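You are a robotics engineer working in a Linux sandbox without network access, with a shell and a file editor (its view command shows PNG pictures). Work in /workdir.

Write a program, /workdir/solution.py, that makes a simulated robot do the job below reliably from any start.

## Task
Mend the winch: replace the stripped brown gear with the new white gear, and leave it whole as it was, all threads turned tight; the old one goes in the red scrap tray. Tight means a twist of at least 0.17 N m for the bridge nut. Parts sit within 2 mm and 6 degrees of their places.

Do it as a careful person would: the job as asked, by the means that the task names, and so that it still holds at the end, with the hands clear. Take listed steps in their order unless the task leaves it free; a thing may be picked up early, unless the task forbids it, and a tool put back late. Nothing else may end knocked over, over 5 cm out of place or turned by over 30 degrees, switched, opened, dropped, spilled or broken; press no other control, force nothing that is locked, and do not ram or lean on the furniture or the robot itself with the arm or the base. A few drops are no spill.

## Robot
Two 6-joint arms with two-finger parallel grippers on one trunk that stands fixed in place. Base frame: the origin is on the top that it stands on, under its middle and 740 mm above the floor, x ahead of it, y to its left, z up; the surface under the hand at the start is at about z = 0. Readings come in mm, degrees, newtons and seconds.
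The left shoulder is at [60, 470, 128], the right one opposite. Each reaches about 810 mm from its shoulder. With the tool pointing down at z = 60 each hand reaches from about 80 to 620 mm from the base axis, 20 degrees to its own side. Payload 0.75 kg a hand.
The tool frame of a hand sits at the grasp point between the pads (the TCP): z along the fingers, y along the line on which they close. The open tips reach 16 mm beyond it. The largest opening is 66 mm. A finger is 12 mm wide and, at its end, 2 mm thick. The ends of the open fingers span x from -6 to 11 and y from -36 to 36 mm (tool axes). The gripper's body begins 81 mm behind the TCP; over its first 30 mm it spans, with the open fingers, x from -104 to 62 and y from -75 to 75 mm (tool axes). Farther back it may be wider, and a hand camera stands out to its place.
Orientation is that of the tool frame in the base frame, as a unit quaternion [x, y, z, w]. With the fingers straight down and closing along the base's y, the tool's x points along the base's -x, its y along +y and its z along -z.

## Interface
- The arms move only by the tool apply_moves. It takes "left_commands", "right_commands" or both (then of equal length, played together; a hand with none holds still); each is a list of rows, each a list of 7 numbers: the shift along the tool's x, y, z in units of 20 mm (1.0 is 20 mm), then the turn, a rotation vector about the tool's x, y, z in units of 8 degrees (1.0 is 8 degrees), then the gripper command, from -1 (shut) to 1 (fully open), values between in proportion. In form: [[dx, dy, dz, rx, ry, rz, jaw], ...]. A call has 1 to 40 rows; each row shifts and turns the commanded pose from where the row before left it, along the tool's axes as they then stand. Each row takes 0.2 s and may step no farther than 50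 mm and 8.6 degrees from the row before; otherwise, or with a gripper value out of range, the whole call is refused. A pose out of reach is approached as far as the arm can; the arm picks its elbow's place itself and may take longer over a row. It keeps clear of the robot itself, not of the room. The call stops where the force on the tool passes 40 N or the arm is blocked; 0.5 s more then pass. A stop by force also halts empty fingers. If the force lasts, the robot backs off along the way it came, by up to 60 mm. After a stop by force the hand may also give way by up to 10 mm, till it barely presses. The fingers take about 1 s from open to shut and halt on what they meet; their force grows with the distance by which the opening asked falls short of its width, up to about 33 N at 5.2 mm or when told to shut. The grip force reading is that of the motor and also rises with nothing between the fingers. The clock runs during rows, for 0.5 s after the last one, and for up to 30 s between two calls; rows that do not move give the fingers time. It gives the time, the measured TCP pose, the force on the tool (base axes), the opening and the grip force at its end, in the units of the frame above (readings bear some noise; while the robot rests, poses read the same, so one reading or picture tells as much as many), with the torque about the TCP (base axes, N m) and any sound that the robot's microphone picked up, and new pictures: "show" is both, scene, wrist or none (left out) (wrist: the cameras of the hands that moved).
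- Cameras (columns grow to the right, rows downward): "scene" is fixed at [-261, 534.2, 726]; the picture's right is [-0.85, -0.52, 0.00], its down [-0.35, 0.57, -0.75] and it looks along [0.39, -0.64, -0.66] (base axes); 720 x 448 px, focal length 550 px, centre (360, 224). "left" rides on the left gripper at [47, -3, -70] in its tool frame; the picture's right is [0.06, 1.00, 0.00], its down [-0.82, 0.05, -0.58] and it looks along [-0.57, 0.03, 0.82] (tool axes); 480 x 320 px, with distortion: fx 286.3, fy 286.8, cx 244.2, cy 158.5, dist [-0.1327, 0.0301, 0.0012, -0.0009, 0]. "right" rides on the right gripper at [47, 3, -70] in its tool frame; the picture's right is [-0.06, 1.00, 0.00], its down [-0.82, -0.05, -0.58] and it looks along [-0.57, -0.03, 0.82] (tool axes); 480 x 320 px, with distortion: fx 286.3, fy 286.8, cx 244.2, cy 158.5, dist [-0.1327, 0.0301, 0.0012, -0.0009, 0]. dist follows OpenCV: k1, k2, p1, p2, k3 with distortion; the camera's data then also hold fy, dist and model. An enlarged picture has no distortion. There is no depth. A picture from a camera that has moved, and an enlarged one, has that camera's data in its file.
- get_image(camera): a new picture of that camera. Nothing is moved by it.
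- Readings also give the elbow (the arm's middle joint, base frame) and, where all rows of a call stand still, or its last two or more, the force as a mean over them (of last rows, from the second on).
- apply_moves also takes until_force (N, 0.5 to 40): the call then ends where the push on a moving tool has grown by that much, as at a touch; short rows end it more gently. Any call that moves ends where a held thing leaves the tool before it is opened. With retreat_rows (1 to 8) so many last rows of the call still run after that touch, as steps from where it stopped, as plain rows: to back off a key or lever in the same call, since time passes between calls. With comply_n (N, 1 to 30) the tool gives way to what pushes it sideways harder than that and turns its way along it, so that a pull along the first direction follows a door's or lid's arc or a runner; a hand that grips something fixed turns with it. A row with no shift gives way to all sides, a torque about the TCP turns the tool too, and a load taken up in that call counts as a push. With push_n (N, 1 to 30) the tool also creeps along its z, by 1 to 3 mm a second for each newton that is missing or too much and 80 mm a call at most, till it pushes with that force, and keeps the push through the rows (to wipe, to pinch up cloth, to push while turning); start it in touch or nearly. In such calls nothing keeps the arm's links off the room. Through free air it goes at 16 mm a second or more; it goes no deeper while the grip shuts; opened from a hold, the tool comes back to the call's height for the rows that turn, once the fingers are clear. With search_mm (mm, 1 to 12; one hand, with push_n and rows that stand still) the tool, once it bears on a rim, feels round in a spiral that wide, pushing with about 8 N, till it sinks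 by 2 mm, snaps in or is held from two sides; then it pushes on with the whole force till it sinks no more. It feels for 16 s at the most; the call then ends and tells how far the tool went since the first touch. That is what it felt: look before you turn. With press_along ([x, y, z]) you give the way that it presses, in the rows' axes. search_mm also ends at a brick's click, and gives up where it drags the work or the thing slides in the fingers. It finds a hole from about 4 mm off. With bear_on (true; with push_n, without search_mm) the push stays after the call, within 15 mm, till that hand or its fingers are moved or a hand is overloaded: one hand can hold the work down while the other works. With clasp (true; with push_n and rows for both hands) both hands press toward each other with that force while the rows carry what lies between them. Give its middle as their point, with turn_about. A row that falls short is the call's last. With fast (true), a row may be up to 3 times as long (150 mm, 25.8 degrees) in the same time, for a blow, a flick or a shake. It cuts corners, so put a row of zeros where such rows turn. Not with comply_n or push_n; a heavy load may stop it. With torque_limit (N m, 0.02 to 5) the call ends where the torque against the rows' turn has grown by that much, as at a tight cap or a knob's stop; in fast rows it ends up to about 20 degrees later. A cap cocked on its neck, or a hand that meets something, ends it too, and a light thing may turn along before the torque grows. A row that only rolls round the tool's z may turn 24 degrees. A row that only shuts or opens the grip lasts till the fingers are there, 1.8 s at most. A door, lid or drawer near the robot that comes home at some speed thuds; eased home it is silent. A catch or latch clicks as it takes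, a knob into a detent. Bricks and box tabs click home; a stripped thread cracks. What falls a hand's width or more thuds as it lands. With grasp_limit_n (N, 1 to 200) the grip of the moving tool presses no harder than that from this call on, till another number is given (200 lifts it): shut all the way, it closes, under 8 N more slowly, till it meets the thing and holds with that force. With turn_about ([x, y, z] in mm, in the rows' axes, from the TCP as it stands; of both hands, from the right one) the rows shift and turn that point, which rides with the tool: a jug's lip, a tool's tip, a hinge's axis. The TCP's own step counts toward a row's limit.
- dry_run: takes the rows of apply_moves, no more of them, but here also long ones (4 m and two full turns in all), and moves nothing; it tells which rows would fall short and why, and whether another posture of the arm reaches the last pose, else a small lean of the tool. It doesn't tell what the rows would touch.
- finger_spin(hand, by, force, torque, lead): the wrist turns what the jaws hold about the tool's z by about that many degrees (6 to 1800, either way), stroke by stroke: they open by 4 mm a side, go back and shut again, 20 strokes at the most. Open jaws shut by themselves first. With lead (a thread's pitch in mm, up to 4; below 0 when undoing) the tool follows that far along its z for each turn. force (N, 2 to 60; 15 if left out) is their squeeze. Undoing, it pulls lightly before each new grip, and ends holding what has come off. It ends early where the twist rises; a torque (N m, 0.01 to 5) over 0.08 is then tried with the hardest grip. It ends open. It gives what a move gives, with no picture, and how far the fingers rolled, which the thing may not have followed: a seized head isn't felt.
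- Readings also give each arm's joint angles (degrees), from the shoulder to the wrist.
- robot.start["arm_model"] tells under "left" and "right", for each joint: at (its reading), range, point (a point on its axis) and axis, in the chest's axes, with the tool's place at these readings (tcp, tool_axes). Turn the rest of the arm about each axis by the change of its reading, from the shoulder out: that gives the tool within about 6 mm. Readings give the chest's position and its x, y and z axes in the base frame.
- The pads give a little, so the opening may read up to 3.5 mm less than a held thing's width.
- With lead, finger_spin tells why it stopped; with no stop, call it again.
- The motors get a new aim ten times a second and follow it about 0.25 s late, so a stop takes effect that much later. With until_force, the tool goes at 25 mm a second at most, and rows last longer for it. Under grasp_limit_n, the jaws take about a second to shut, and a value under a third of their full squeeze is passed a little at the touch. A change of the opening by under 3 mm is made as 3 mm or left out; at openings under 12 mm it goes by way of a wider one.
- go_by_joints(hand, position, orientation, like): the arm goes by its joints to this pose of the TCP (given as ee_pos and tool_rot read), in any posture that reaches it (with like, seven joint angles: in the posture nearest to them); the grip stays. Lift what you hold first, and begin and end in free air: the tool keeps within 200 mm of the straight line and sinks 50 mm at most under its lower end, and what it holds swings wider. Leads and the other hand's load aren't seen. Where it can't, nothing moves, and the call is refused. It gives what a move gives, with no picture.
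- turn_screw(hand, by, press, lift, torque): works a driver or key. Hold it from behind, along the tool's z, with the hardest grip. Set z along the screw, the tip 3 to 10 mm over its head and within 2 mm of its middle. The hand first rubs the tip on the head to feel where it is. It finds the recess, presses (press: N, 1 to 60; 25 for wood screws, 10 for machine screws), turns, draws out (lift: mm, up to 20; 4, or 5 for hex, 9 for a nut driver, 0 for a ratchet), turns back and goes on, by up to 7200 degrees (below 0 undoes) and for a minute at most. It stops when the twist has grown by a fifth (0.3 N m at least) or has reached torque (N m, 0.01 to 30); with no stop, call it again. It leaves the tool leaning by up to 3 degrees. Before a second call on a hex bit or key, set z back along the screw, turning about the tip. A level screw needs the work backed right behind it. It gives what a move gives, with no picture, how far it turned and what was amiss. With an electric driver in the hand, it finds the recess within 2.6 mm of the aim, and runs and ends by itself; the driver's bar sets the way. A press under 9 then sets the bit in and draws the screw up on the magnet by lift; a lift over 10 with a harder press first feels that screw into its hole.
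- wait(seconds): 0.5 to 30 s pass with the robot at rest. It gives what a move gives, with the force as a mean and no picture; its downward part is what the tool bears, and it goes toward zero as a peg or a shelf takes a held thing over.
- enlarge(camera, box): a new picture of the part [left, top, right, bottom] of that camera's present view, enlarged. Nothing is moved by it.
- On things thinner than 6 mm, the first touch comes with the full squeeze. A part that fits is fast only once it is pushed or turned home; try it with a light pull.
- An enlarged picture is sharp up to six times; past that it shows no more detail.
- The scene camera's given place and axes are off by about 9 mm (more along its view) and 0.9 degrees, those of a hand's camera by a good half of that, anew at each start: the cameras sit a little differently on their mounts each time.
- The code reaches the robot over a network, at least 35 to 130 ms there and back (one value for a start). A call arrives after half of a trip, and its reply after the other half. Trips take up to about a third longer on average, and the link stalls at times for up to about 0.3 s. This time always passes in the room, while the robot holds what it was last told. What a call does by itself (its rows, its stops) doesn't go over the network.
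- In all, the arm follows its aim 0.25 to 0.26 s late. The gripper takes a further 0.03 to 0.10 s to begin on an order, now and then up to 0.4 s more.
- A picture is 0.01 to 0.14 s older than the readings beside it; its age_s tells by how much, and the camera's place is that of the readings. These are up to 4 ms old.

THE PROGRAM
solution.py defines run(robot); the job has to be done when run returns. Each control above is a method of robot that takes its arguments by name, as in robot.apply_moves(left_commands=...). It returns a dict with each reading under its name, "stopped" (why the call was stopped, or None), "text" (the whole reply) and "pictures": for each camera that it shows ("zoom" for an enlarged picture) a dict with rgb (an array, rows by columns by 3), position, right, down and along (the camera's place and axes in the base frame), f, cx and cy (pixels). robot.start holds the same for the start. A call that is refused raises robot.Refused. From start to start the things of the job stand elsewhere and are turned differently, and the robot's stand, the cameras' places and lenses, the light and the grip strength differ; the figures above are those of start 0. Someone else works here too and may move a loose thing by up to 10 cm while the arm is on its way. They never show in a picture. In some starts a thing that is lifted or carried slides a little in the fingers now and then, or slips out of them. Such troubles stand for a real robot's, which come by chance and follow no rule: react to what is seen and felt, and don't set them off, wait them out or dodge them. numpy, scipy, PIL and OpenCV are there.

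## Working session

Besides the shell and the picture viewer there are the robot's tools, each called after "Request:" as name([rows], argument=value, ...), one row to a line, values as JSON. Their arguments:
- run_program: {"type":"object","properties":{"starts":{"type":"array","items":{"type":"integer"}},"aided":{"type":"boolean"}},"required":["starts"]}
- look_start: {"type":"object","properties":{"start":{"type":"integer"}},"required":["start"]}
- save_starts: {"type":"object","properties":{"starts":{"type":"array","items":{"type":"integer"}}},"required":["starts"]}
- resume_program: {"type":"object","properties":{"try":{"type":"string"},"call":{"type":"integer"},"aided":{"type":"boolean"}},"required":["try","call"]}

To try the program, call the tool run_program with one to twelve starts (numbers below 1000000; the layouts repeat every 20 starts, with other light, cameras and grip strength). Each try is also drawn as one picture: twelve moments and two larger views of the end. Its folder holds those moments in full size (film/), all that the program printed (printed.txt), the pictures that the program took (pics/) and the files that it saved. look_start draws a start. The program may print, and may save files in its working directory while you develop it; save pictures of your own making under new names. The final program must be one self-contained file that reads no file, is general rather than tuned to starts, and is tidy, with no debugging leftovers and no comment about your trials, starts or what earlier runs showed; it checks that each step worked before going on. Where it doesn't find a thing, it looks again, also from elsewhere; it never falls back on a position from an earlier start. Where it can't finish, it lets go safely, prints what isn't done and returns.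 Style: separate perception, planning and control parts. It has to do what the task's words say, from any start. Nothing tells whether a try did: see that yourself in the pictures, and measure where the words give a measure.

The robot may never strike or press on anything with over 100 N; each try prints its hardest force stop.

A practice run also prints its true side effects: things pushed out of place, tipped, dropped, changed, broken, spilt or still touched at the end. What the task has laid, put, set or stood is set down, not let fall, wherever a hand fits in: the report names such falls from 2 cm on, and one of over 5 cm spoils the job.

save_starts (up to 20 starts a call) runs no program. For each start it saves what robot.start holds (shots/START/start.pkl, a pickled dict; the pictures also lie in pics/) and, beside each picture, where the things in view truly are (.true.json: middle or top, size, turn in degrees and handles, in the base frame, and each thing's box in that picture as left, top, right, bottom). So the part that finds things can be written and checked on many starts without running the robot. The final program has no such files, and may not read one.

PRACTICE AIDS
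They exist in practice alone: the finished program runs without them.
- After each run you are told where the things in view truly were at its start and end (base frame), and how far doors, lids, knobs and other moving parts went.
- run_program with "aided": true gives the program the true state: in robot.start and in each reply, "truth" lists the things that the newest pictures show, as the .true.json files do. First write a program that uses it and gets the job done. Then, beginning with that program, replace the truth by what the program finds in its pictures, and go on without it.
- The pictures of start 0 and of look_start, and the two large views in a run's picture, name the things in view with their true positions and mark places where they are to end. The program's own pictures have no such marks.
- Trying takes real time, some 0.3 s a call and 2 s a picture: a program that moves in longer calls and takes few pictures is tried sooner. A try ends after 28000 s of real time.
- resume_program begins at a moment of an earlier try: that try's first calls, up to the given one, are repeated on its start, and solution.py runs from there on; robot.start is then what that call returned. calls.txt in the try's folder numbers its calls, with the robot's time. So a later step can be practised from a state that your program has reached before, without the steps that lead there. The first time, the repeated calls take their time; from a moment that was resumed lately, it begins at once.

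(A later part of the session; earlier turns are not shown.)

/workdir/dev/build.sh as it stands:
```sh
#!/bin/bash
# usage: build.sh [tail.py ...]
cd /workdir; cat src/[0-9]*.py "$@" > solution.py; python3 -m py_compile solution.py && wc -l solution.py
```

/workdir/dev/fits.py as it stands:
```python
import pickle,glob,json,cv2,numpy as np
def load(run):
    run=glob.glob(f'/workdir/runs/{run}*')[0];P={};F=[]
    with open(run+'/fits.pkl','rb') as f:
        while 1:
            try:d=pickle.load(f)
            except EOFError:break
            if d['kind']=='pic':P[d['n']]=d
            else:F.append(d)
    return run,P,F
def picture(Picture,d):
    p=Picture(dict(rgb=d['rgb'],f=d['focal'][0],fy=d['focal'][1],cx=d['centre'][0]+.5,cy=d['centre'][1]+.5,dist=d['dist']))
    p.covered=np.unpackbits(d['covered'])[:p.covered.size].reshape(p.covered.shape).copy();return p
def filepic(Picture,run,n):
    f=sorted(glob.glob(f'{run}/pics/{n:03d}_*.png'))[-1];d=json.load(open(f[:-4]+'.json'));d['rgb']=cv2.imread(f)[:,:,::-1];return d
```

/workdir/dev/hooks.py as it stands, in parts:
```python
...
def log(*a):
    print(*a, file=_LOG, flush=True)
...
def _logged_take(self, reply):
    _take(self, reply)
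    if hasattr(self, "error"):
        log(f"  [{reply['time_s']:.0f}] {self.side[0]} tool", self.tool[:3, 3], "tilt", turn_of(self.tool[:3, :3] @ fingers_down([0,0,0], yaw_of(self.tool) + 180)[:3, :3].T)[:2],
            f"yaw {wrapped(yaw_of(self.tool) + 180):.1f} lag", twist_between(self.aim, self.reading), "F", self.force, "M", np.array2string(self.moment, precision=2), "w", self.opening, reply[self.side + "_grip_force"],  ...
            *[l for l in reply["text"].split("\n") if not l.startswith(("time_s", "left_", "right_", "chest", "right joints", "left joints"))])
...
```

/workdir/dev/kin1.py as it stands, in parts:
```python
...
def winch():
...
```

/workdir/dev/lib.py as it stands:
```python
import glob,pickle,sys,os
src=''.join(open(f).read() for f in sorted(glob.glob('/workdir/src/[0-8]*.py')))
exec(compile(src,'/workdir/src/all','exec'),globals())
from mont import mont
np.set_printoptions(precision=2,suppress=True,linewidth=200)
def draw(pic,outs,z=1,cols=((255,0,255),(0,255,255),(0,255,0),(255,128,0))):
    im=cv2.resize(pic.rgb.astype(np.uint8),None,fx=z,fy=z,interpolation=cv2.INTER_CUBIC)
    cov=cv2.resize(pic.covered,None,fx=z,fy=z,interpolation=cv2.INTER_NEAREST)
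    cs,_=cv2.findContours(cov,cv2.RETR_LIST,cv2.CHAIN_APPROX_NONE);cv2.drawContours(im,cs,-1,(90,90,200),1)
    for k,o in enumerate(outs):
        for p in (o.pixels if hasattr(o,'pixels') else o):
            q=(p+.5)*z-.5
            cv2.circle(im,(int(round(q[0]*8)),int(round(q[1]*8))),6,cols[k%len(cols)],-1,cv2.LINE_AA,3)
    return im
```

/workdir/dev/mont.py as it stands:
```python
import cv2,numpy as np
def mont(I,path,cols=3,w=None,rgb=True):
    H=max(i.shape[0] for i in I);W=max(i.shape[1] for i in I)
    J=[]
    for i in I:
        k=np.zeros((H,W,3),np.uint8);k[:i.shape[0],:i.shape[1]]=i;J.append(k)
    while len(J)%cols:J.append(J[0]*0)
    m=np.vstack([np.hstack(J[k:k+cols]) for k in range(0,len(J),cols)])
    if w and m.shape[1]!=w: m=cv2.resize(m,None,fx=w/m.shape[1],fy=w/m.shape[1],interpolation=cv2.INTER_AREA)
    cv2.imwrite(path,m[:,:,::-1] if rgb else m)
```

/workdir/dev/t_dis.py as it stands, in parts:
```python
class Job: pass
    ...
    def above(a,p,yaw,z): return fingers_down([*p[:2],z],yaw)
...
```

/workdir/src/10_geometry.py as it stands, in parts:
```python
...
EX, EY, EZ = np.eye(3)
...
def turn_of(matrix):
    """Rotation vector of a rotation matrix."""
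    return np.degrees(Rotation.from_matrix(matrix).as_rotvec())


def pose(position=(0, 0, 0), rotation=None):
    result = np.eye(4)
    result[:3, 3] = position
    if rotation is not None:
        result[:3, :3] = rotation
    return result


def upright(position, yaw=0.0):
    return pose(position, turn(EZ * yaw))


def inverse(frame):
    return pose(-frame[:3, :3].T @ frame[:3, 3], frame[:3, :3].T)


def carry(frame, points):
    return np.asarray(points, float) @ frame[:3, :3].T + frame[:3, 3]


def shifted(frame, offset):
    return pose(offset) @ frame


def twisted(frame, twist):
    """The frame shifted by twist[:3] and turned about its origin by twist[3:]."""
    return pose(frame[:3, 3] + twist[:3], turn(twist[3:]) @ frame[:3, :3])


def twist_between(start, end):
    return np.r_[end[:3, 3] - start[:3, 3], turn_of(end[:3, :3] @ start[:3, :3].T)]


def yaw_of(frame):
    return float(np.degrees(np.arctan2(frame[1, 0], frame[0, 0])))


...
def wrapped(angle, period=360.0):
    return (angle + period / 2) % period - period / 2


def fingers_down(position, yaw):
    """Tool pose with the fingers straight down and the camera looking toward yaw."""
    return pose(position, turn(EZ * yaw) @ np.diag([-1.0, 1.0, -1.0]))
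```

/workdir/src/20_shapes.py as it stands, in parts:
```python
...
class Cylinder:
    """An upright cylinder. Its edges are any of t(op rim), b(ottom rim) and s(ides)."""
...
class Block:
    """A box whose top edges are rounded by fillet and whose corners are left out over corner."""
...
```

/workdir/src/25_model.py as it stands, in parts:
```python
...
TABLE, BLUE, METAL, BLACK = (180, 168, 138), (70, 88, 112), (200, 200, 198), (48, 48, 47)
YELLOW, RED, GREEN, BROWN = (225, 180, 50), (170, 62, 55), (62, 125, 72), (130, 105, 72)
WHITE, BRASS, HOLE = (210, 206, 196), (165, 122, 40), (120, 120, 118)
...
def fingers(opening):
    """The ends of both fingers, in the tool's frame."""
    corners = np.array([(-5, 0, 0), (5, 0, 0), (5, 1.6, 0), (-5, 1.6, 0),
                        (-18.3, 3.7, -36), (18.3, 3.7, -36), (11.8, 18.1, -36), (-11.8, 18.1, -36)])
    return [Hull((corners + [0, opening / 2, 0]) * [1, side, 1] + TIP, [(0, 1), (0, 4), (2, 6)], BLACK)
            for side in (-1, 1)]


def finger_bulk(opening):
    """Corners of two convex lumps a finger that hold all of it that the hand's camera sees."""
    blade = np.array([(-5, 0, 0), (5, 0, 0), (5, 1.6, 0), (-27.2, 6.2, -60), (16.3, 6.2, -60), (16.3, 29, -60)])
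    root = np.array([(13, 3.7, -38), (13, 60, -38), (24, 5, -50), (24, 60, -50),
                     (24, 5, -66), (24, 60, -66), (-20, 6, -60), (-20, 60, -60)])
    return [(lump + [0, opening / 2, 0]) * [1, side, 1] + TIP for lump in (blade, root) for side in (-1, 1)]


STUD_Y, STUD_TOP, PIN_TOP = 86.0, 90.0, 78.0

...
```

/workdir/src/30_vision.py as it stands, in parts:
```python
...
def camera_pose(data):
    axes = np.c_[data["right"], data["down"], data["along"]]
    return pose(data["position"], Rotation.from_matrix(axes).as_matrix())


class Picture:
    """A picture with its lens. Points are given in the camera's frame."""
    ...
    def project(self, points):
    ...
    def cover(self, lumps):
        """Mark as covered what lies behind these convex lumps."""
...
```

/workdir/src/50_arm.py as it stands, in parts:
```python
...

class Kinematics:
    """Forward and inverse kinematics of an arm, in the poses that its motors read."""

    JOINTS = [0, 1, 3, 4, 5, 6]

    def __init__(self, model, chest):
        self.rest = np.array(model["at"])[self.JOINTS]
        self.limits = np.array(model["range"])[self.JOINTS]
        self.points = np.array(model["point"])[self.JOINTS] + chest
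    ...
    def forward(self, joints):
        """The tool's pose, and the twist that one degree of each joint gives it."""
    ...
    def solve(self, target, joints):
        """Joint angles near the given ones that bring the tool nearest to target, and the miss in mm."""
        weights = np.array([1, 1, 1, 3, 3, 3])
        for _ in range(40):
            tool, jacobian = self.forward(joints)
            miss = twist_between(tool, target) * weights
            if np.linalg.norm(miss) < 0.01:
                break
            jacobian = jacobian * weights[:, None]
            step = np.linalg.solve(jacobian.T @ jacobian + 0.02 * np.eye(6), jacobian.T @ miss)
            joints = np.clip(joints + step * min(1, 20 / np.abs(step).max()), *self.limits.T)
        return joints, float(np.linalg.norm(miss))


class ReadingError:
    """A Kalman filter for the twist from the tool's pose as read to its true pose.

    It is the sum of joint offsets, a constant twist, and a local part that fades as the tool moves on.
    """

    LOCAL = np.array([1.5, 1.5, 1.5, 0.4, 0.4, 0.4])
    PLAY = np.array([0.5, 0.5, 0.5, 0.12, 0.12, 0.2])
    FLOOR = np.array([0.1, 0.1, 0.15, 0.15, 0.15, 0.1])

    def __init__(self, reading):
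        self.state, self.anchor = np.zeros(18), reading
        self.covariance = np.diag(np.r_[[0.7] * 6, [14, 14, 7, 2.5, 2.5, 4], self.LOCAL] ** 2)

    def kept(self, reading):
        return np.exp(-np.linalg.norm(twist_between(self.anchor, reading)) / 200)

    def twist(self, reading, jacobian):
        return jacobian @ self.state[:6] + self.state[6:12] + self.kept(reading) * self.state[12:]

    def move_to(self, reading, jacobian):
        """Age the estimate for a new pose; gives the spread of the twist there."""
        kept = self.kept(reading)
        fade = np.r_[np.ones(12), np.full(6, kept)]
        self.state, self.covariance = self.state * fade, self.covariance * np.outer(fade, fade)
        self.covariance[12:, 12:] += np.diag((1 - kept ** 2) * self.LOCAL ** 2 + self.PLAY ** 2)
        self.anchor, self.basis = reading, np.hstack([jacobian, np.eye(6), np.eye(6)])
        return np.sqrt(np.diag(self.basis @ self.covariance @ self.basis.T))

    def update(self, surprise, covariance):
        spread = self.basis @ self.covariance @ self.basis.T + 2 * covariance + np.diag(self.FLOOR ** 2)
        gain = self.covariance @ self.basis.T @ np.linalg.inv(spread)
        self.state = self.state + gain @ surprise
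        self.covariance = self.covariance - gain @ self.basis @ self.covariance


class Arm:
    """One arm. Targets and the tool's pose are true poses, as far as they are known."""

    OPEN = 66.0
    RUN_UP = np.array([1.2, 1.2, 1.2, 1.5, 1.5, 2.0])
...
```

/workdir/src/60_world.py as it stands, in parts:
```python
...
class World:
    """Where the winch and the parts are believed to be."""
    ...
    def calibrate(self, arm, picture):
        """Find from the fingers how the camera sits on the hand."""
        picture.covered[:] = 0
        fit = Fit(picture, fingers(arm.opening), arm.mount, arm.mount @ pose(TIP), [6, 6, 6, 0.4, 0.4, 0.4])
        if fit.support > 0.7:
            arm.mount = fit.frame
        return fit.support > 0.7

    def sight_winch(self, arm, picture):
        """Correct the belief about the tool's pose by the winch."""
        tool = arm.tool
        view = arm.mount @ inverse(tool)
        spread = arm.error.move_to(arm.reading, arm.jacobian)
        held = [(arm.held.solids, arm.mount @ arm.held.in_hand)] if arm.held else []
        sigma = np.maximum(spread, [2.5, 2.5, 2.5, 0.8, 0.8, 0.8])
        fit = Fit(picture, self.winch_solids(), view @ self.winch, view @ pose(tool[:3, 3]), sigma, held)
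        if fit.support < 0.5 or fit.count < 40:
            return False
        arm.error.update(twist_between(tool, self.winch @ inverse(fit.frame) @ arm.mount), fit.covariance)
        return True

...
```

View /workdir/pics/m.png

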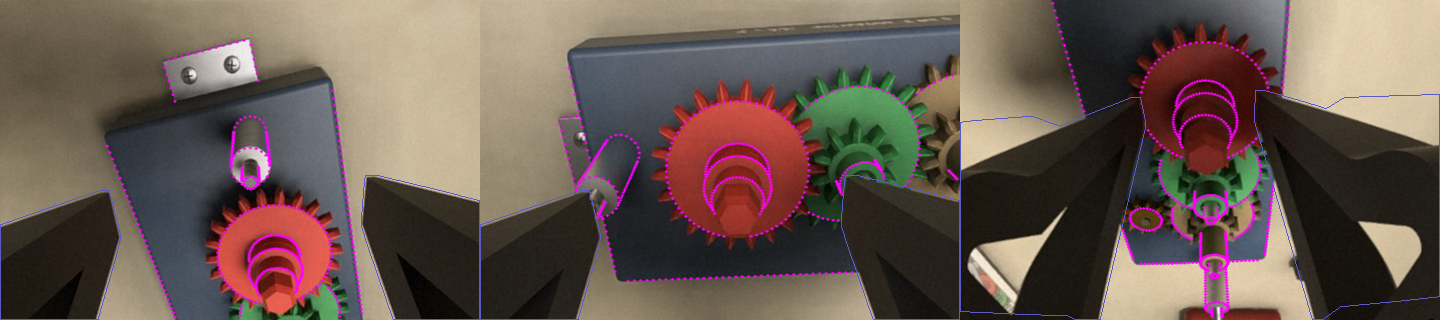

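```bash
cd /workdir; python3 - <<'E'
s=open('src/25_model.py').read()
i=s.index('STUD_Y, STUD_TOP')
s=s[:i]+'''STUD_Y, STUD_TOP, PIN_TOP, STUB_TOP, KEY_TOP = 86.0, 87.0, 78.5, 64.5, 93.0


def frame_solids():
    """The fixed parts of the winch."""
    solids = [Block([-37, -100, 0], [62.5, 100, 30], BLUE, fillet=2.5, corner=4, edges="t"),
              Block([-7.3, -118.2, 0], [32.7, 118.2, 2], METAL, corner=1, edges="t"),
              Cylinder(40.4, 40, 14.5, 31, 38.5, BRASS, ""), Cylinder(40.4, 40, 9.6, 31, 39.2, BRASS, "t")]
    for y in (-STUD_Y, STUD_Y):
        solids += [Cylinder(0, y, 7, 30, 72, METAL), Cylinder(0, y, 2.95, 72, STUD_TOP - 1, HOLE, "s"),
                   Cylinder(0, y, 2.1, 80, STUD_TOP, METAL, "t")]
    for y, collar, top in ((40, 31, PIN_TOP), (0, 41, PIN_TOP), (-40, 51, STUB_TOP)):
        solids += [Cylinder(0, y, 6.9, 30, collar, BRASS), Cylinder(0, y, 2.95, collar, top - 2, HOLE, "s"),
                   Cylinder(0, y, 1.9, collar, top, METAL, "t")]
    return solids


def gear_solids(colour, height):
    return [Cylinder(0, 0, 29.5, 0, 7.5, colour, ""), Cylinder(0, 0, 24.5, 0, 8, colour, "t"),
            Cylinder(0, 0, 14.5, 8, 19.5, colour, ""), Cylinder(0, 0, 7, 20, height, colour, "ts", 1.0)]


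def output_gear_solids():
    return [Cylinder(0, 0, 29.5, 0, 7.5, RED, ""), Cylinder(0, 0, 24.5, 0, 8, RED, "t"),
            Cylinder(0, 0, 11, 8, 19.8, RED, "tb", 1.5), Cylinder(0, 0, 8.1, 20, 29.8, RED, "t", 1.5),
            Cylinder(0, 0, 6.8, 30, 42, RED, "")]


def bridge_solids():
    return [Block([-15, -100, 0], [15, 100, 8], METAL, corner=8), Cylinder(0, -40, 8.25, 7, 8.01, HOLE, "t"),
            *(Cylinder(0, y, 3.2, 7, 8.01, HOLE, "t") for y in (-STUD_Y, 0, 40, STUD_Y))]


def drum_solids():
    return [Cylinder(0, 0, 19, 19, 22, YELLOW), Cylinder(0, 0, 15, 3, 19, YELLOW, "s"),
            Cylinder(0, 0, 19, 0, 3, YELLOW)]


def nut_solids():
    return [Cylinder(0, 0, 12.1, 3.2, 14.8, BLACK, step=1.5)]


class Part:
    """A part of the winch and where it is believed to be. Its frame lies in the middle of its foot.

    seat: its foot in the winch's frame; clear: the height of its foot when just off its pins;
    width: what the fingers take hold of; tips: how high above its foot the fingertips go.
    """

    def __init__(self, name, solids, radius, height, seat, clear, width, tips):
        self.name, self.solids, self.radius, self.height = name, solids, radius, height
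        self.seat, self.clear, self.width, self.tips = pose(seat), clear, width, tips
        self.frame, self.fitted, self.in_hand = None, False, None


def make_parts():
    parts = [Part("drum", drum_solids(), 19, 22, (0, -40, 81), KEY_TOP, 38, 8),
             Part("far nut", nut_solids(), 12.5, 15, (0, -STUD_Y, 80), STUD_TOP, 25, 4),
             Part("near nut", nut_solids(), 12.5, 15, (0, STUD_Y, 80), STUD_TOP, 25, 4),
             Part("bridge", bridge_solids(), 100, 8, (0, 0, 72), KEY_TOP, 30, 1),
             Part("red gear", output_gear_solids(), 29.5, 42, (0, -40, 51), STUB_TOP, 22, 11),
             Part("green gear", gear_solids(GREEN, 30), 29.5, 30, (0, 0, 41), PIN_TOP, 14, 21.5),
             Part("brown gear", gear_solids(BROWN, 40), 29.5, 40, (0, 40, 31), PIN_TOP, 14, 24),
             Part("white gear", gear_solids(WHITE, 40), 29.5, 40, (0, 40, 31), PIN_TOP, 14, 24)]
    return {part.name: part for part in parts}
'''
open('src/25_model.py','w').write(s)

s=open('src/50_arm.py').read()
i=s.index('class ReadingError')
s=s[:i]+'''class ReadingError:
    """Learns the twist from the tool's pose as read to its true pose, as a Gaussian process.

    It is the sum of joint offsets, a twist that is fixed in the room, one that is fixed in the tool,
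    and local parts that fade over a distance.
    """

    JOINTS = np.array([1.2, 0.7, 0.7, 0.7, 0.7, 0.7])
    ROOM = np.diag([10, 10, 7, 2.5, 2.5, 4])
    TOOL = np.array([0.8, 0.8, 0.5, 0.4, 0.4, 0.1])
    LOCAL = ((200, np.diag([1.5, 1.5, 1.5, 0.4, 0.4, 0.4]) ** 2), (30, np.diag([0.5, 0.5, 0.5, 0.1, 0.1, 0.15]) ** 2))
    FLOOR = np.diag([0.2, 0.2, 0.25, 0.2, 0.2, 0.1]) ** 2

    def __init__(self):
        self.readings, self.bases = np.zeros((0, 4, 4)), np.zeros((0, 6, 18))
        self.twists, self.weights, self.gram = np.zeros(0), np.zeros(0), np.zeros((0, 0))

    def basis(self, reading, jacobian):
        return np.hstack([jacobian * self.JOINTS, self.ROOM, np.kron(np.eye(2), reading[:3, :3]) * self.TOOL])

    def kernel(self, reading, jacobian):
        """The covariance of the twist at this reading with those that were seen, and with itself."""
        basis = self.basis(reading, jacobian)
        change = np.concatenate([self.readings, [reading]]) - reading
        gaps = np.hypot(np.linalg.norm(change[:, :3, 3], axis=1), 50 * np.linalg.norm(change[:, :3, :3], axis=(1, 2)))
        blocks = basis @ np.concatenate([self.bases, [basis]]).transpose(0, 2, 1)
        for length, size in self.LOCAL:
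            blocks = blocks + np.exp(-gaps / length)[:, None, None] * size
        return blocks[:-1].transpose(1, 0, 2).reshape(6, -1), blocks[-1]

    def twist(self, reading, jacobian):
        return self.kernel(reading, jacobian)[0] @ self.weights

    def spread(self, reading, jacobian):
        across, own = self.kernel(reading, jacobian)
        return np.sqrt(np.diag(own - across @ np.linalg.solve(self.gram, across.T)))

    def learn(self, reading, jacobian, tool, covariance):
        across, own = self.kernel(reading, jacobian)
        self.gram = np.block([[self.gram, across.T], [across, own + 2 * covariance + self.FLOOR]])
        self.readings = np.concatenate([self.readings, [reading]])
        self.bases = np.concatenate([self.bases, [self.basis(reading, jacobian)]])
        self.twists = np.r_[self.twists, twist_between(reading, tool)]
        self.weights = np.linalg.solve(self.gram, self.twists)


class Setback(Exception):
    """A step did not work, and may be tried again."""


class Slipped(Setback):
    """The part has left the fingers."""


class Arm:
    """One arm. Targets and the tool's pose are true poses, as far as they are known.

    Friction lets each joint trail its command by BAND, and its load lets it sag. The command leads by both.
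    """

    OPEN = 66.0
    BAND = np.array([0.33, 0.55, 0.47, 0.2, 0.22, 0.3])
    RUN_UP = 1.0

    def __init__(self, robot, side):
        self.robot, self.side = robot, side
        self.kinematics = Kinematics(robot.start["arm_model"][side], np.array(robot.start["chest position"]))
        self.error, self.held = ReadingError(), None
        self.take(robot.start)
        self.aim, self.jaw = self.reading, 1.0
        self.sag, self.lead = np.zeros(6), np.zeros(6)
        self.mount = inverse(camera_pose(robot.start["pictures"][side])) @ self.reading

    def take(self, reply):
        """Keep the readings of a reply."""
        name = self.side + "_"
        self.reply, self.stopped = reply, reply.get("stopped")
        self.reading = pose(reply[name + "ee_pos"], Rotation.from_quat(reply[name + "tool_rot"]).as_matrix())
        self.joints = np.array(reply[name + "joint angles"])[Kinematics.JOINTS]
        self.jacobian = self.kinematics.forward(self.joints)[1]
        self.force, self.moment = np.array(reply[name + "force"]), np.array(reply[name + "moment"])
        self.opening = reply[name + "gripper_width"]

    @property
    def tool(self):
        return twisted(self.reading, self.error.twist(self.reading, self.jacobian))

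    @property
    def camera(self):
        return self.tool @ inverse(self.mount)

    def heading(self, position):
        """The direction from the shoulder to a place."""
        offset = position - self.kinematics.shoulder
        return float(np.degrees(np.arctan2(offset[1], offset[0])))

    def reading_for(self, target):
        """The reading at which the tool is truly at target, and the arm's Jacobian there."""
        reading, joints = target, self.joints.copy()
        joints[0] = self.heading(target[:3, 3])
        joints[5] = wrapped(joints[0] - look_of(target))
        for _ in range(2):
            joints = self.kinematics.solve(reading, joints)[0]
            jacobian = self.kinematics.forward(joints)[1]
            reading = twisted(target, -self.error.twist(reading, jacobian))
        return reading, jacobian

    def stretch(self, target):
        """The distance from shoulder to wrist with the tool at target."""
        wrist = carry(inverse(self.kinematics.tool), self.kinematics.points[4])
        return float(np.linalg.norm(carry(self.reading_for(target)[0], wrist) - self.kinematics.shoulder))

    def send(self, aims, rest=1, **options):
        """Command these poses, one a row. Tells whether the arm got to the end."""
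        rows = []
        for aim in aims:
            change, self.aim = inverse(self.aim) @ aim, aim
            rows.append([*map(float, change[:3, 3] / 20), *map(float, turn_of(change[:3, :3]) / 8), self.jaw])
        rows += [[0.0] * 6 + [self.jaw]] * rest
        arrived = True
        while rows and arrived:
            batch, rows = rows[:40], rows[40:]
            wanted = {key: value for key, value in options.items() if key != "show" or not rows}
            self.take(self.robot.apply_moves(**{self.side + "_commands": batch}, **wanted))
            arrived = not self.stopped and "out of reach" not in self.reply["text"]
        if not arrived:
            self.aim, self.lead = self.reading, np.zeros(6)
        if self.held and self.opening < self.held.width - 9:
            raise Slipped(f"the {self.held.name} slipped out of the fingers")
        return arrived

    def follow(self, legs, free=True, **options):
        """Go along straight legs, each a reading and the mm a row. Free moves teach the joints' sag."""
        here, joints, aims, run = self.reading, self.joints, [], np.zeros(6)
        for goal, step in legs:
            twist = twist_between(here, goal)
            count = int(max(np.linalg.norm(twist[:3]) / step, np.linalg.norm(twist[3:]) / min(6, step))) + 1
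            for _ in range(count):
                here = twisted(here, twist / count)
                jacobian = self.kinematics.forward(joints)[1]
                change = damped_solve(jacobian, twist / count)
                joints, run = joints + change, np.where(run * change > 0, run, 0) + change
                self.lead = np.clip(0.7 * self.lead + change / 0.08, -1, 1)
                aims.append(twisted(here, jacobian @ (self.BAND * self.lead - self.sag)))
        arrived = self.send(spaced(self.aim, aims), **options)
        if arrived and free:
            miss = damped_solve(self.jacobian, twist_between(here, self.reading))
            self.sag += np.where(np.abs(run) > 0.6, 0.75, 0.4) * np.clip(miss, -1.5, 1.5)
        return arrived

    def glide(self, *targets, step=35, **options):
        return self.follow([(self.reading_for(target)[0], step) for target in targets], **options)

    def settle(self, target, **options):
        """Come down on target with a run-up in every joint, as small steps would stick and jump."""
        reading, jacobian = self.reading_for(target)
        rise = damped_solve(jacobian, np.r_[8 * EZ, np.zeros(3)])
        run_up = np.where(rise < -0.1, -1, 1) * np.maximum(np.abs(rise), self.RUN_UP)
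        return self.follow([(twisted(reading, jacobian @ run_up), 30), (reading, 6)], **options)

    def relax(self, **options):
        """Let the command lie where the tool is, so that it presses on nothing."""
        self.lead = np.zeros(6)
        return self.follow([(self.reading, 10)], free=False, **options)

    def set_jaws(self, opening, **options):
        self.jaw = float(np.clip(2 * opening / self.OPEN - 1, -1, 1))
        self.send([], rest=2, **options)

    def roll(self, angle, step=22.0, **options):
        """Turn the wrist alone, counterclockwise as seen from above. Gives how far it went."""
        count, before = int(abs(angle) / step) + 1, self.joints[5]
        self.send([self.aim @ upright((0, 0, 0), -angle * (k + 1) / count) for k in range(count)], **options)
        return before - self.joints[5]

    def picture(self):
        """The present picture of the hand's camera."""
        data = (self.reply.get("pictures") or {}).get(self.side)
        if data is None:
            data = self.robot.get_image(camera=self.side)["pictures"][self.side]
        picture = Picture(data)
        picture.cover([carry(self.mount, lump) for lump in finger_bulk(self.opening)])
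        return picture
'''
s=s.replace('''        weights = np.array([1, 1, 1, 3, 3, 3])
        for _ in range(40):
            tool, jacobian = self.forward(joints)
            miss = twist_between(tool, target) * weights
            if np.linalg.norm(miss) < 0.01:
                break
            jacobian = jacobian * weights[:, None]
            step = np.linalg.solve(jacobian.T @ jacobian + 0.02 * np.eye(6), jacobian.T @ miss)
''','''        for _ in range(25):
            tool, jacobian = self.forward(joints)
            miss = twist_between(tool, target)
            if np.linalg.norm(miss) < 0.05:
                break
            step = damped_solve(jacobian, miss)
''')
s=s.replace('''class Kinematics:''','''def damped_solve(jacobian, twist):
    """The change of the joints that gives the tool this twist."""
    weights = np.array([1, 1, 1, 3, 3, 3])
    jacobian = jacobian * weights[:, None]
    return np.linalg.solve(jacobian.T @ jacobian + 0.01 * np.eye(6), jacobian.T @ (twist * weights))


def spaced(start, aims):
    """The poses, with more in between wherever a step would be too long for one row."""
    result = []
    for aim in aims:
        twist = twist_between(start, aim)
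        count = int(max(np.linalg.norm(twist[:3]) / 48, np.linalg.norm(twist[3:]) / 8.3)) + 1
        result += [twisted(start, twist * (k + 1) / count) for k in range(count)]
        start = aim
    return result


class Kinematics:''')
open('src/50_arm.py','w').write(s)
s=open('src/10_geometry.py').read()
s=s.replace('''def fingers_down(''','''def look_of(tool):
    """The direction in which the camera of a hand looks."""
    return wrapped(yaw_of(tool) + 180)


def fingers_down(''')
open('src/10_geometry.py','w').write(s)
s=open('src/60_world.py').read()
s=s.replace("spread = arm.error.move_to(arm.reading, arm.jacobian)","spread = arm.error.spread(arm.reading, arm.jacobian)")
s=s.replace("arm.error.update(twist_between(tool, self.winch @ inverse(fit.frame) @ arm.mount), fit.covariance)","arm.error.learn(arm.reading, arm.jacobian, self.winch @ inverse(fit.frame) @ arm.mount, fit.covariance)")
open('src/60_world.py','w').write(s)
s=open('dev/hooks.py').read()
s=s.replace('if hasattr(self, "error"):','if hasattr(self, "aim"):')
open('dev/hooks.py','w').write(s)
E
cat > dev/t_survey.py <<'E'
def run(robot):
    w=World();L,R=[Arm(robot,s) for s in('left','right')];out=[]
    for a in (L,R): w.calibrate(a,a.picture())
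    order=sorted(((L,1),(R,-1)),key=lambda t:t[1]*t[0].tool[1,3])
    for a,sg in order: a.glide(fingers_down([230,sg*400,320],0),fingers_down([230,sg*400,320],-90*sg))
    for a,sg in ((R,-1),(L,1)):
        for y in (400,260,120):
            a.glide(fingers_down([230,sg*y,320],-90*sg),show='wrist')
            out.append(dict(side=a.side,data=a.reply['pictures'][a.side],camera=a.camera,mount=a.mount,opening=a.opening,truth=robot.start['truth']+a.reply.get('truth',[]),reading=a.reading))
        a.glide(fingers_down([230,sg*400,320],-90*sg))
    pickle.dump(out,open('survey.pkl','wb'))
    a=R;T=fingers_down([200,-300,150],80);a.glide(T)
    for k in range(4):
        a.settle(T);log('miss',twist_between(T,a.tool))
    for dz in (-10,-20,-30,-20,-10,0,20,0):
        a.glide(shifted(T,[0,0,dz]),step=3);log('miss',dz,twist_between(shifted(T,[0,0,dz]),a.tool))
E
dev/build.sh dev/hooks.py dev/t_survey.py
```

```text
841 solution.py
```

Request:
run_program(starts=[0,1,4,5,6,8,9,10], aided=true)

```text
start 0: the program ran to its end; ended at 48 s after 23 calls; force stops 0; side effects: none; picture: runs/015_start0/film.png
truly, at the start (base frame, mm): white gear middle [149.0, -236.0, 20.0], turned 168.0 degrees; green gear middle [135.0, -50.0, 56.0], turned -90.0 degrees; red gear middle [135.0, -90.0, 72.0], turned -90.0 degrees; bearing bridge middle [135.0, -50.0, 76.0], turned -90.0 degrees; winch drum middle [135.0, -90.0, 92.0], turned -90.0 degrees; bridge nut middle [135.0, 36.0, 87.0], turned -90.0 degrees; bridge nut middle [135.0, -136.0, 87.0], turned -90.0 degrees; stripped brown gear middle [135.0, -10.0, 51.0], turned -90.0 degrees; scrap tray top [186.0, 271.0, 4.0], turned -67.0 degrees; leaflet middle [425.0, -14.0, 133.0], turned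 -87.0 degrees; red scrap tray middle [186.0, 271.0, 14.0], turned -67.0 degrees
truly, at the end (base frame, mm): white gear middle [149.0, -236.0, 20.0], turned 168.0 degrees; green gear middle [135.0, -50.0, 56.0], turned -90.0 degrees; red gear middle [135.0, -90.0, 72.0], turned -90.0 degrees; bearing bridge middle [135.0, -50.0, 76.0], turned -90.0 degrees; winch drum middle [135.0, -90.0, 92.0], turned -90.0 degrees; bridge nut middle [135.0, 36.0, 87.0], turned -90.0 degrees; bridge nut middle [135.0, -136.0, 87.0], turned -90.0 degrees; stripped brown gear middle [135.0, -10.0, 51.0], turned -90.0 degrees; scrap tray top [186.0, 271.0, 4.0], turned -67.0 degrees; red scrap tray middle [186.0, 271.0, 14.0], turned -67.0 degrees; leaflet middle [425.0, -14.0, 133.0], turned -87.0 degrees

start 1: the program ran to its end; ended at 45 s after 23 calls; force stops 0; side effects: none; picture: runs/015_start1/film.png
truly, at the start (base frame, mm): white gear middle [150.0, -312.0, 20.0], turned -54.0 degrees; green gear middle [185.0, -100.0, 56.0], turned -90.0 degrees; red gear middle [185.0, -140.0, 72.0], turned -90.0 degrees; bearing bridge middle [185.0, -100.0, 76.0], turned -90.0 degrees; winch drum middle [185.0, -140.0, 92.0], turned -90.0 degrees; bridge nut middle [185.0, -14.0, 87.0], turned -90.0 degrees; bridge nut middle [185.0, -186.0, 87.0], turned -90.0 degrees; stripped brown gear middle [185.0, -60.0, 51.0], turned -90.0 degrees; scrap tray top [360.0, 175.0, 4.0], turned -55.0 degrees; leaflet middle [453.0, -182.0, 133.0], turned -80.0 degrees; red scrap tray middle [360.0, 175.0, 14.0], turned -55.0 degrees
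truly, at the end (base frame, mm): white gear middle [150.0, -312.0, 20.0], turned -54.0 degrees; green gear middle [185.0, -100.0, 56.0], turned -90.0 degrees; red gear middle [185.0, -140.0, 72.0], turned -90.0 degrees; bearing bridge middle [185.0, -100.0, 76.0], turned -90.0 degrees; winch drum middle [185.0, -140.0, 92.0], turned -90.0 degrees; bridge nut middle [185.0, -14.0, 87.0], turned -90.0 degrees; bridge nut middle [185.0, -186.0, 87.0], turned -90.0 degrees; stripped brown gear middle [185.0, -60.0, 51.0], turned -90.0 degrees; scrap tray top [360.0, 175.0, 4.0], turned -55.0 degrees; leaflet middle [453.0, -182.0, 133.0], turned -80.0 degrees; red scrap tray middle [360.0, 175.0, 14.0], turned -55.0 degrees

start 4: the program ran to its end; ended at 45 s after 23 calls; force stops 0; side effects: none; picture: runs/015_start4/film.png
truly, at the start (base frame, mm): white gear middle [348.0, -349.0, 20.0], turned 82.0 degrees; green gear middle [285.0, -100.0, 56.0], turned -90.0 degrees; red gear middle [285.0, -140.0, 72.0], turned -90.0 degrees; bearing bridge middle [285.0, -100.0, 76.0], turned -90.0 degrees; winch drum middle [285.0, -140.0, 92.0], turned -90.0 degrees; bridge nut middle [285.0, -14.0, 87.0], turned -90.0 degrees; bridge nut middle [285.0, -186.0, 87.0], turned -90.0 degrees; stripped brown gear middle [285.0, -60.0, 51.0], turned -90.0 degrees; scrap tray top [299.0, 144.0, 4.0], turned -87.0 degrees; leaflet middle [584.0, -159.0, 133.0], turned -83.0 degrees; red scrap tray middle [299.0, 144.0, 14.0], turned -87.0 degrees
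truly, at the end (base frame, mm): white gear middle [348.0, -349.0, 20.0], turned 82.0 degrees; green gear middle [285.0, -100.0, 56.0], turned -90.0 degrees; red gear middle [285.0, -140.0, 72.0], turned -90.0 degrees; bearing bridge middle [285.0, -100.0, 76.0], turned -90.0 degrees; winch drum middle [285.0, -140.0, 92.0], turned -90.0 degrees; bridge nut middle [285.0, -14.0, 87.0], turned -90.0 degrees; bridge nut middle [285.0, -186.0, 87.0], turned -90.0 degrees; stripped brown gear middle [285.0, -60.0, 51.0], turned -90.0 degrees; scrap tray top [299.0, 144.0, 4.0], turned -87.0 degrees; leaflet middle [584.0, -159.0, 133.0], turned -83.0 degrees; red scrap tray middle [299.0, 144.0, 14.0], turned -87.0 degrees

start 5: the program ran to its end; ended at 49 s after 23 calls; force stops 0; side effects: none; picture: runs/015_start5/film.png
truly, at the start (base frame, mm): white gear middle [441.0, -161.0, 20.0], turned -76.0 degrees; green gear middle [335.0, -50.0, 56.0], turned -90.0 degrees; red gear middle [335.0, -90.0, 72.0], turned -90.0 degrees; bearing bridge middle [335.0, -50.0, 76.0], turned -90.0 degrees; winch drum middle [335.0, -90.0, 92.0], turned -90.0 degrees; bridge nut middle [335.0, 36.0, 87.0], turned -90.0 degrees; bridge nut middle [335.0, -136.0, 87.0], turned -90.0 degrees; stripped brown gear middle [335.0, -10.0, 51.0], turned -90.0 degrees; scrap tray top [396.0, 258.0, 4.0], turned -88.0 degrees; red scrap tray middle [396.0, 258.0, 14.0], turned -88.0 degrees; leaflet middle [625.0, -43.0, 133.0], turned -94.0 degrees
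truly, at the end (base frame, mm): white gear middle [441.0, -161.0, 20.0], turned -76.0 degrees; green gear middle [335.0, -50.0, 56.0], turned -90.0 degrees; red gear middle [335.0, -90.0, 72.0], turned -90.0 degrees; bearing bridge middle [335.0, -50.0, 76.0], turned -90.0 degrees; winch drum middle [335.0, -90.0, 92.0], turned -90.0 degrees; bridge nut middle [335.0, 36.0, 87.0], turned -90.0 degrees; bridge nut middle [335.0, -136.0, 87.0], turned -90.0 degrees; stripped brown gear middle [335.0, -10.0, 51.0], turned -90.0 degrees; scrap tray top [396.0, 258.0, 4.0], turned -88.0 degrees; red scrap tray middle [396.0, 258.0, 14.0], turned -88.0 degrees

start 6: the program ran to its end; ended at 47 s after 23 calls; force stops 0; side effects: none; picture: runs/015_start6/film.png
truly, at the start (base frame, mm): white gear middle [1.0, -214.0, 20.0], turned 123.0 degrees; green gear middle [135.0, -100.0, 56.0], turned -90.0 degrees; red gear middle [135.0, -140.0, 72.0], turned -90.0 degrees; bearing bridge middle [135.0, -100.0, 76.0], turned -90.0 degrees; winch drum middle [135.0, -140.0, 92.0], turned -90.0 degrees; bridge nut middle [135.0, -14.0, 87.0], turned -90.0 degrees; bridge nut middle [135.0, -186.0, 87.0], turned -90.0 degrees; stripped brown gear middle [135.0, -60.0, 51.0], turned -90.0 degrees; scrap tray top [157.0, 195.0, 4.0], turned -122.0 degrees; leaflet middle [401.0, -49.0, 133.0], turned -91.0 degrees
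truly, at the end (base frame, mm): white gear middle [1.0, -214.0, 20.0], turned 123.0 degrees; green gear middle [135.0, -100.0, 56.0], turned -90.0 degrees; red gear middle [135.0, -140.0, 72.0], turned -90.0 degrees; bearing bridge middle [135.0, -100.0, 76.0], turned -90.0 degrees; winch drum middle [135.0, -140.0, 92.0], turned -90.0 degrees; bridge nut middle [135.0, -14.0, 87.0], turned -90.0 degrees; bridge nut middle [135.0, -186.0, 87.0], turned -90.0 degrees; stripped brown gear middle [135.0, -60.0, 51.0], turned -90.0 degrees; scrap tray top [157.0, 195.0, 4.0], turned -122.0 degrees; leaflet middle [401.0, -49.0, 133.0], turned -91.0 degrees; red scrap tray middle [157.0, 195.0, 14.0], turned -122.0 degrees

start 8: the program ran to its end; ended at 46 s after 23 calls; force stops 0; side effects: none; picture: runs/015_start8/film.png
truly, at the start (base frame, mm): white gear middle [351.0, -141.0, 20.0], turned 80.0 degrees; green gear middle [235.0, -100.0, 56.0], turned -90.0 degrees; red gear middle [235.0, -140.0, 72.0], turned -90.0 degrees; bearing bridge middle [235.0, -100.0, 76.0], turned -90.0 degrees; winch drum middle [235.0, -140.0, 92.0], turned -90.0 degrees; bridge nut middle [235.0, -14.0, 87.0], turned -90.0 degrees; bridge nut middle [235.0, -186.0, 87.0], turned -90.0 degrees; stripped brown gear middle [235.0, -60.0, 51.0], turned -90.0 degrees; scrap tray top [231.0, 119.0, 4.0], turned 27.0 degrees; leaflet middle [510.0, -191.0, 133.0], turned -88.0 degrees
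truly, at the end (base frame, mm): white gear middle [351.0, -141.0, 20.0], turned 80.0 degrees; green gear middle [235.0, -100.0, 56.0], turned -90.0 degrees; red gear middle [235.0, -140.0, 72.0], turned -90.0 degrees; bearing bridge middle [235.0, -100.0, 76.0], turned -90.0 degrees; winch drum middle [235.0, -140.0, 92.0], turned -90.0 degrees; bridge nut middle [235.0, -14.0, 87.0], turned -90.0 degrees; bridge nut middle [235.0, -186.0, 87.0], turned -90.0 degrees; stripped brown gear middle [235.0, -60.0, 51.0], turned -90.0 degrees; scrap tray top [231.0, 119.0, 4.0], turned 27.0 degrees; leaflet middle [510.0, -191.0, 133.0], turned -88.0 degrees; red scrap tray middle [231.0, 119.0, 14.0], turned 27.0 degrees

start 9: the program ran to its end; ended at 46 s after 23 calls; force stops 0; side effects: none; picture: runs/015_start9/film.png
truly, at the start (base frame, mm): white gear middle [302.0, 43.0, 20.0], turned 116.0 degrees; green gear middle [185.0, -50.0, 56.0], turned -90.0 degrees; red gear middle [185.0, -90.0, 72.0], turned -90.0 degrees; bearing bridge middle [185.0, -50.0, 76.0], turned -90.0 degrees; winch drum middle [185.0, -90.0, 92.0], turned -90.0 degrees; bridge nut middle [185.0, 36.0, 87.0], turned -90.0 degrees; bridge nut middle [185.0, -136.0, 87.0], turned -90.0 degrees; stripped brown gear middle [185.0, -10.0, 51.0], turned -90.0 degrees; scrap tray top [96.0, 150.0, 4.0], turned 48.0 degrees; leaflet middle [470.0, -25.0, 133.0], turned -92.0 degrees; red scrap tray middle [96.0, 150.0, 14.0], turned 48.0 degrees
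truly, at the end (base frame, mm): white gear middle [302.0, 43.0, 20.0], turned 116.0 degrees; green gear middle [185.0, -50.0, 56.0], turned -90.0 degrees; red gear middle [185.0, -90.0, 72.0], turned -90.0 degrees; bearing bridge middle [185.0, -50.0, 76.0], turned -90.0 degrees; winch drum middle [185.0, -90.0, 92.0], turned -90.0 degrees; bridge nut middle [185.0, 36.0, 87.0], turned -90.0 degrees; bridge nut middle [185.0, -136.0, 87.0], turned -90.0 degrees; stripped brown gear middle [185.0, -10.0, 51.0], turned -90.0 degrees; scrap tray top [96.0, 150.0, 4.0], turned 48.0 degrees; leaflet middle [470.0, -25.0, 133.0], turned -92.0 degrees; red scrap tray middle [96.0, 150.0, 14.0], turned 48.0 degrees

start 10: the program ran to its end; ended at 48 s after 23 calls; force stops 0; side effects: none; picture: runs/015_start10/film.png
truly, at the start (base frame, mm): white gear middle [141.0, -173.0, 20.0], turned 2.0 degrees; green gear middle [285.0, -100.0, 56.0], turned -90.0 degrees; red gear middle [285.0, -140.0, 72.0], turned -90.0 degrees; bearing bridge middle [285.0, -100.0, 76.0], turned -90.0 degrees; winch drum middle [285.0, -140.0, 92.0], turned -90.0 degrees; bridge nut middle [285.0, -14.0, 87.0], turned -90.0 degrees; bridge nut middle [285.0, -186.0, 87.0], turned -90.0 degrees; stripped brown gear middle [285.0, -60.0, 51.0], turned -90.0 degrees; scrap tray top [357.0, 138.0, 4.0], turned -77.0 degrees; red scrap tray middle [357.0, 138.0, 14.0], turned -77.0 degrees; leaflet middle [594.0, -33.0, 133.0], turned -86.0 degrees
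truly, at the end (base frame, mm): white gear middle [141.0, -173.0, 20.0], turned 2.0 degrees; green gear middle [285.0, -100.0, 56.0], turned -90.0 degrees; red gear middle [285.0, -140.0, 72.0], turned -90.0 degrees; bearing bridge middle [285.0, -100.0, 76.0], turned -90.0 degrees; winch drum middle [285.0, -140.0, 92.0], turned -90.0 degrees; bridge nut middle [285.0, -14.0, 87.0], turned -90.0 degrees; bridge nut middle [285.0, -186.0, 87.0], turned -90.0 degrees; stripped brown gear middle [285.0, -60.0, 51.0], turned -90.0 degrees; scrap tray top [357.0, 138.0, 4.0], turned -77.0 degrees; red scrap tray middle [357.0, 138.0, 14.0], turned -77.0 degrees
```

```bash
cd /workdir; for s in 0 1 5 9; do echo $s; grep -E "^miss|reach|stopped" runs/015_start$s/log.txt | cut -c1-160 | tr '\n' ' '; echo; done; python3 - <<'E'
import sys;sys.path.insert(0,'dev')
from lib import *
I=[]
for s in (8,9):
    I+=[v['data']['rgb'] for v in pickle.load(open(f'runs/015_start{s}/survey.pkl','rb'))]
mont(I,'pics/m.png',3,w=1260)
E
```

```text
0
miss [-1.8  0.3 -0.2 -0.2  0.1 -0.1] miss [ 0.5  1.2 -0.5  0.2 -0.  -0.1] miss [-0.8  0.4  0.7  0.2  0.1  0.3] miss [-0.3  0.3 -0.5  0.2 -0.  -0.1] miss -10 [ 0.8 -0.6 -0.4 -0.4 -0.   0. ] miss -20 [ 0.5  0.2 -0.5 -0.  -0.2 -0.1] miss -30 [ 0.3 -0.3  0.7 -0.  -0.2 -0.1] miss -20 [-1.7 -0.7  1.9  0.2  0.1 -0.1] miss -10 [ 0.4 -1.5  0.3  0.2 -0.4  0.5] miss 0 [-1.6  0.7  0.7  0.2  0.1  0.2] miss 20 [ 1.3 -0.6  0.1 -0.2  0.  -0.1] miss 0 [ 0.3  1.5 -1.6 -0.2 -0.1 -0.2] 
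1
miss [-0.9 -0.2 -1.5 -0.2  0.3  0.2] miss [-0.7 -0.6 -0.7  0.1 -0.1 -0.1] miss [ 0.4 -0.1 -0.1  0.   0.  -0.1] miss [-0.2  0.3 -1.  -0.  -0.2  0. ] miss -10 [-0.2  0.1  0.2  0.   0.3  0.1] miss -20 [-0.4  0.8  0.  -0.  -0.3  0. ] miss -30 [ 0.  -0.1  0.7 -0.1  0.2 -0.3] miss -20 [ 0.  -0.2  2.6  0.4 -0.4  0.3] miss -10 [-0.8  0.8  1.   0.4 -0.1  0. ] miss 0 [ 1.3 -0.9  0.2  0.1 -0.1 -0.3] miss 20 [-1.2 -0.5 -0.3  0.1  0.1  0. ] miss 0 [ 0.1  1.4 -2.5 -0.3  0.4  0.2] 
5
miss [ 1.5  1.  -1.5 -0.2 -0.1 -0.1] miss [ 0.2  1.  -0.3  0.   0.   0.3] miss [-0.7  1.1 -1.3  0.2  0.1 -0.2] miss [ 0.7 -0.2  0.  -0.  -0.2 -0.1] miss -10 [-1.1  0.6  0.4  0.   0.2  0.2] miss -20 [ 0.1 -1.5  1.  -0.1 -0.4 -0.1] miss -30 [ 1.5  0.9 -1.   0.1  0.1 -0.1] miss -20 [-0.7 -1.2  2.6  0.1 -0.1  0.2] miss -10 [-1.1 -0.5  0.2 -0.  -0.2  0.2] miss 0 [-0.8  0.1  0.6  0.1 -0.1  0.1] miss 20 [0.  0.8 0.5 0.  0.  0. ] miss 0 [ 0.9  1.1 -1.3 -0.1  0.2  0. ] 
9
miss [-1.8  1.4 -1.7 -0.2 -0.1  0. ] miss [ 0.   1.1 -1.   0.2  0.1 -0.2] miss [0.1 0.4 0.8 0.1 0.1 0. ] miss [-0.3  0.   0.6  0.1 -0.1  0.2] miss -10 [-0.1  0.4 -0.5 -0.2  0.   0. ] miss -20 [ 0.   0.  -0.1 -0.2  0.   0. ] miss -30 [-0.3 -0.6 -0.4  0.2  0.1  0. ] miss -20 [-0.8 -0.2  2.   0.1 -0.5  0. ] miss -10 [ 0.5  0.6  1.4  0.1 -0.3  0.2] miss 0 [ 0.  -0.5  0.9  0.5 -0.  -0.4] miss 20 [-0.6  0.5  0.6 -0.1 -0.1  0.2] miss 0 [ 0.9 -0.3 -1.5 -0.3  0.5 -0.3] 
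```

View /workdir/pics/m.png

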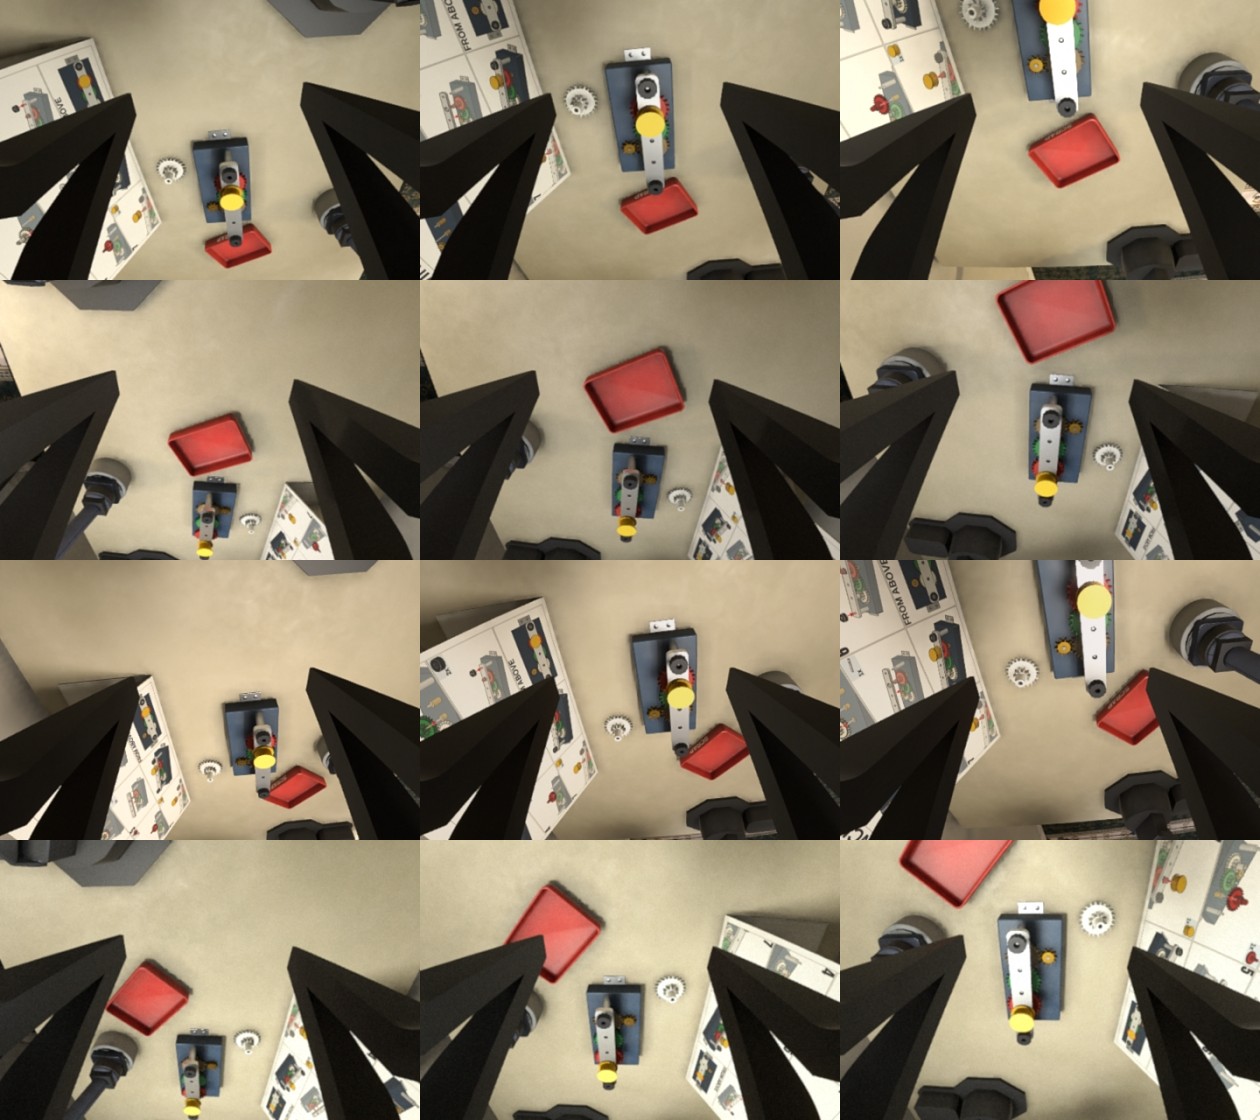

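```bash
cd /workdir; cat > dev/col1.py <<'E'
import sys;sys.path.insert(0,'/workdir/dev')
from lib import *
import fits
def hue(pic):
    c=np.log(cv2.GaussianBlur(pic.rgb,(0,0),1.2)+12);h=np.dstack([c[...,0]-c[...,1],c[...,2]-c[...,1],c.mean(2)])
    ok=(pic.covered==0)&(h[...,2]>4.2)&(h[...,1]<-.1)&(abs(h[...,0]-.08)<.15)&(h[...,1]>-.5)
    t=np.median(h[ok],0);return h-t,t
def mk(v):
    p=Picture(v['data']);p.cover([carry(v['mount'],l) for l in finger_bulk(v['opening'])]);return p
if __name__=='__main__':
    I=[]
    for s in (0,1,4,5,6,8,9,10):
        for k,v in enumerate(pickle.load(open(f'runs/015_start{s}/survey.pkl','rb'))):
            p=mk(v);h,t=hue(p);T={x['name']:np.array(x['centre']) for x in v['truth']}
            if k in(1,5):
                o=[]
                for n,dz in(('white gear',-12),('winch drum',11),('red scrap tray',0)):
                    px=p.project(carry(inverse(v['camera']),T[n]+[0,0,dz]))
                    o.append(px)
                print(s,k,t)
            if k==1 and s in(0,4,5,9) :
                I+=[p.rgb.astype(np.uint8),np.clip(np.dstack([128+h[...,0]*400,128+h[...,2]*100,128+h[...,1]*500]),0,255).astype(np.uint8)*(p.covered==0)[...,None]]
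    run,P,F=fits.load('012_start39')
    for n in(193,223,245,101):
        p=Picture(fits.filepic(Picture,run,n-1));h,t=hue(p);print(t)
        I+=[p.rgb.astype(np.uint8),np.clip(np.dstack([128+h[...,0]*400,128+h[...,2]*100,128+h[...,1]*500]),0,255).astype(np.uint8)]
    mont(I,'pics/m.png',4,w=1500)
E
python3 dev/col1.py
```

```text
Traceback (most recent call last):
  File "/workdir/dev/col1.py", line 14, in <module>
    p=mk(v);h,t=hue(p);T={x['name']:np.array(x['centre']) for x in v['truth']}
                                             ~^^^^^^^^^^
KeyError: 'centre'
```

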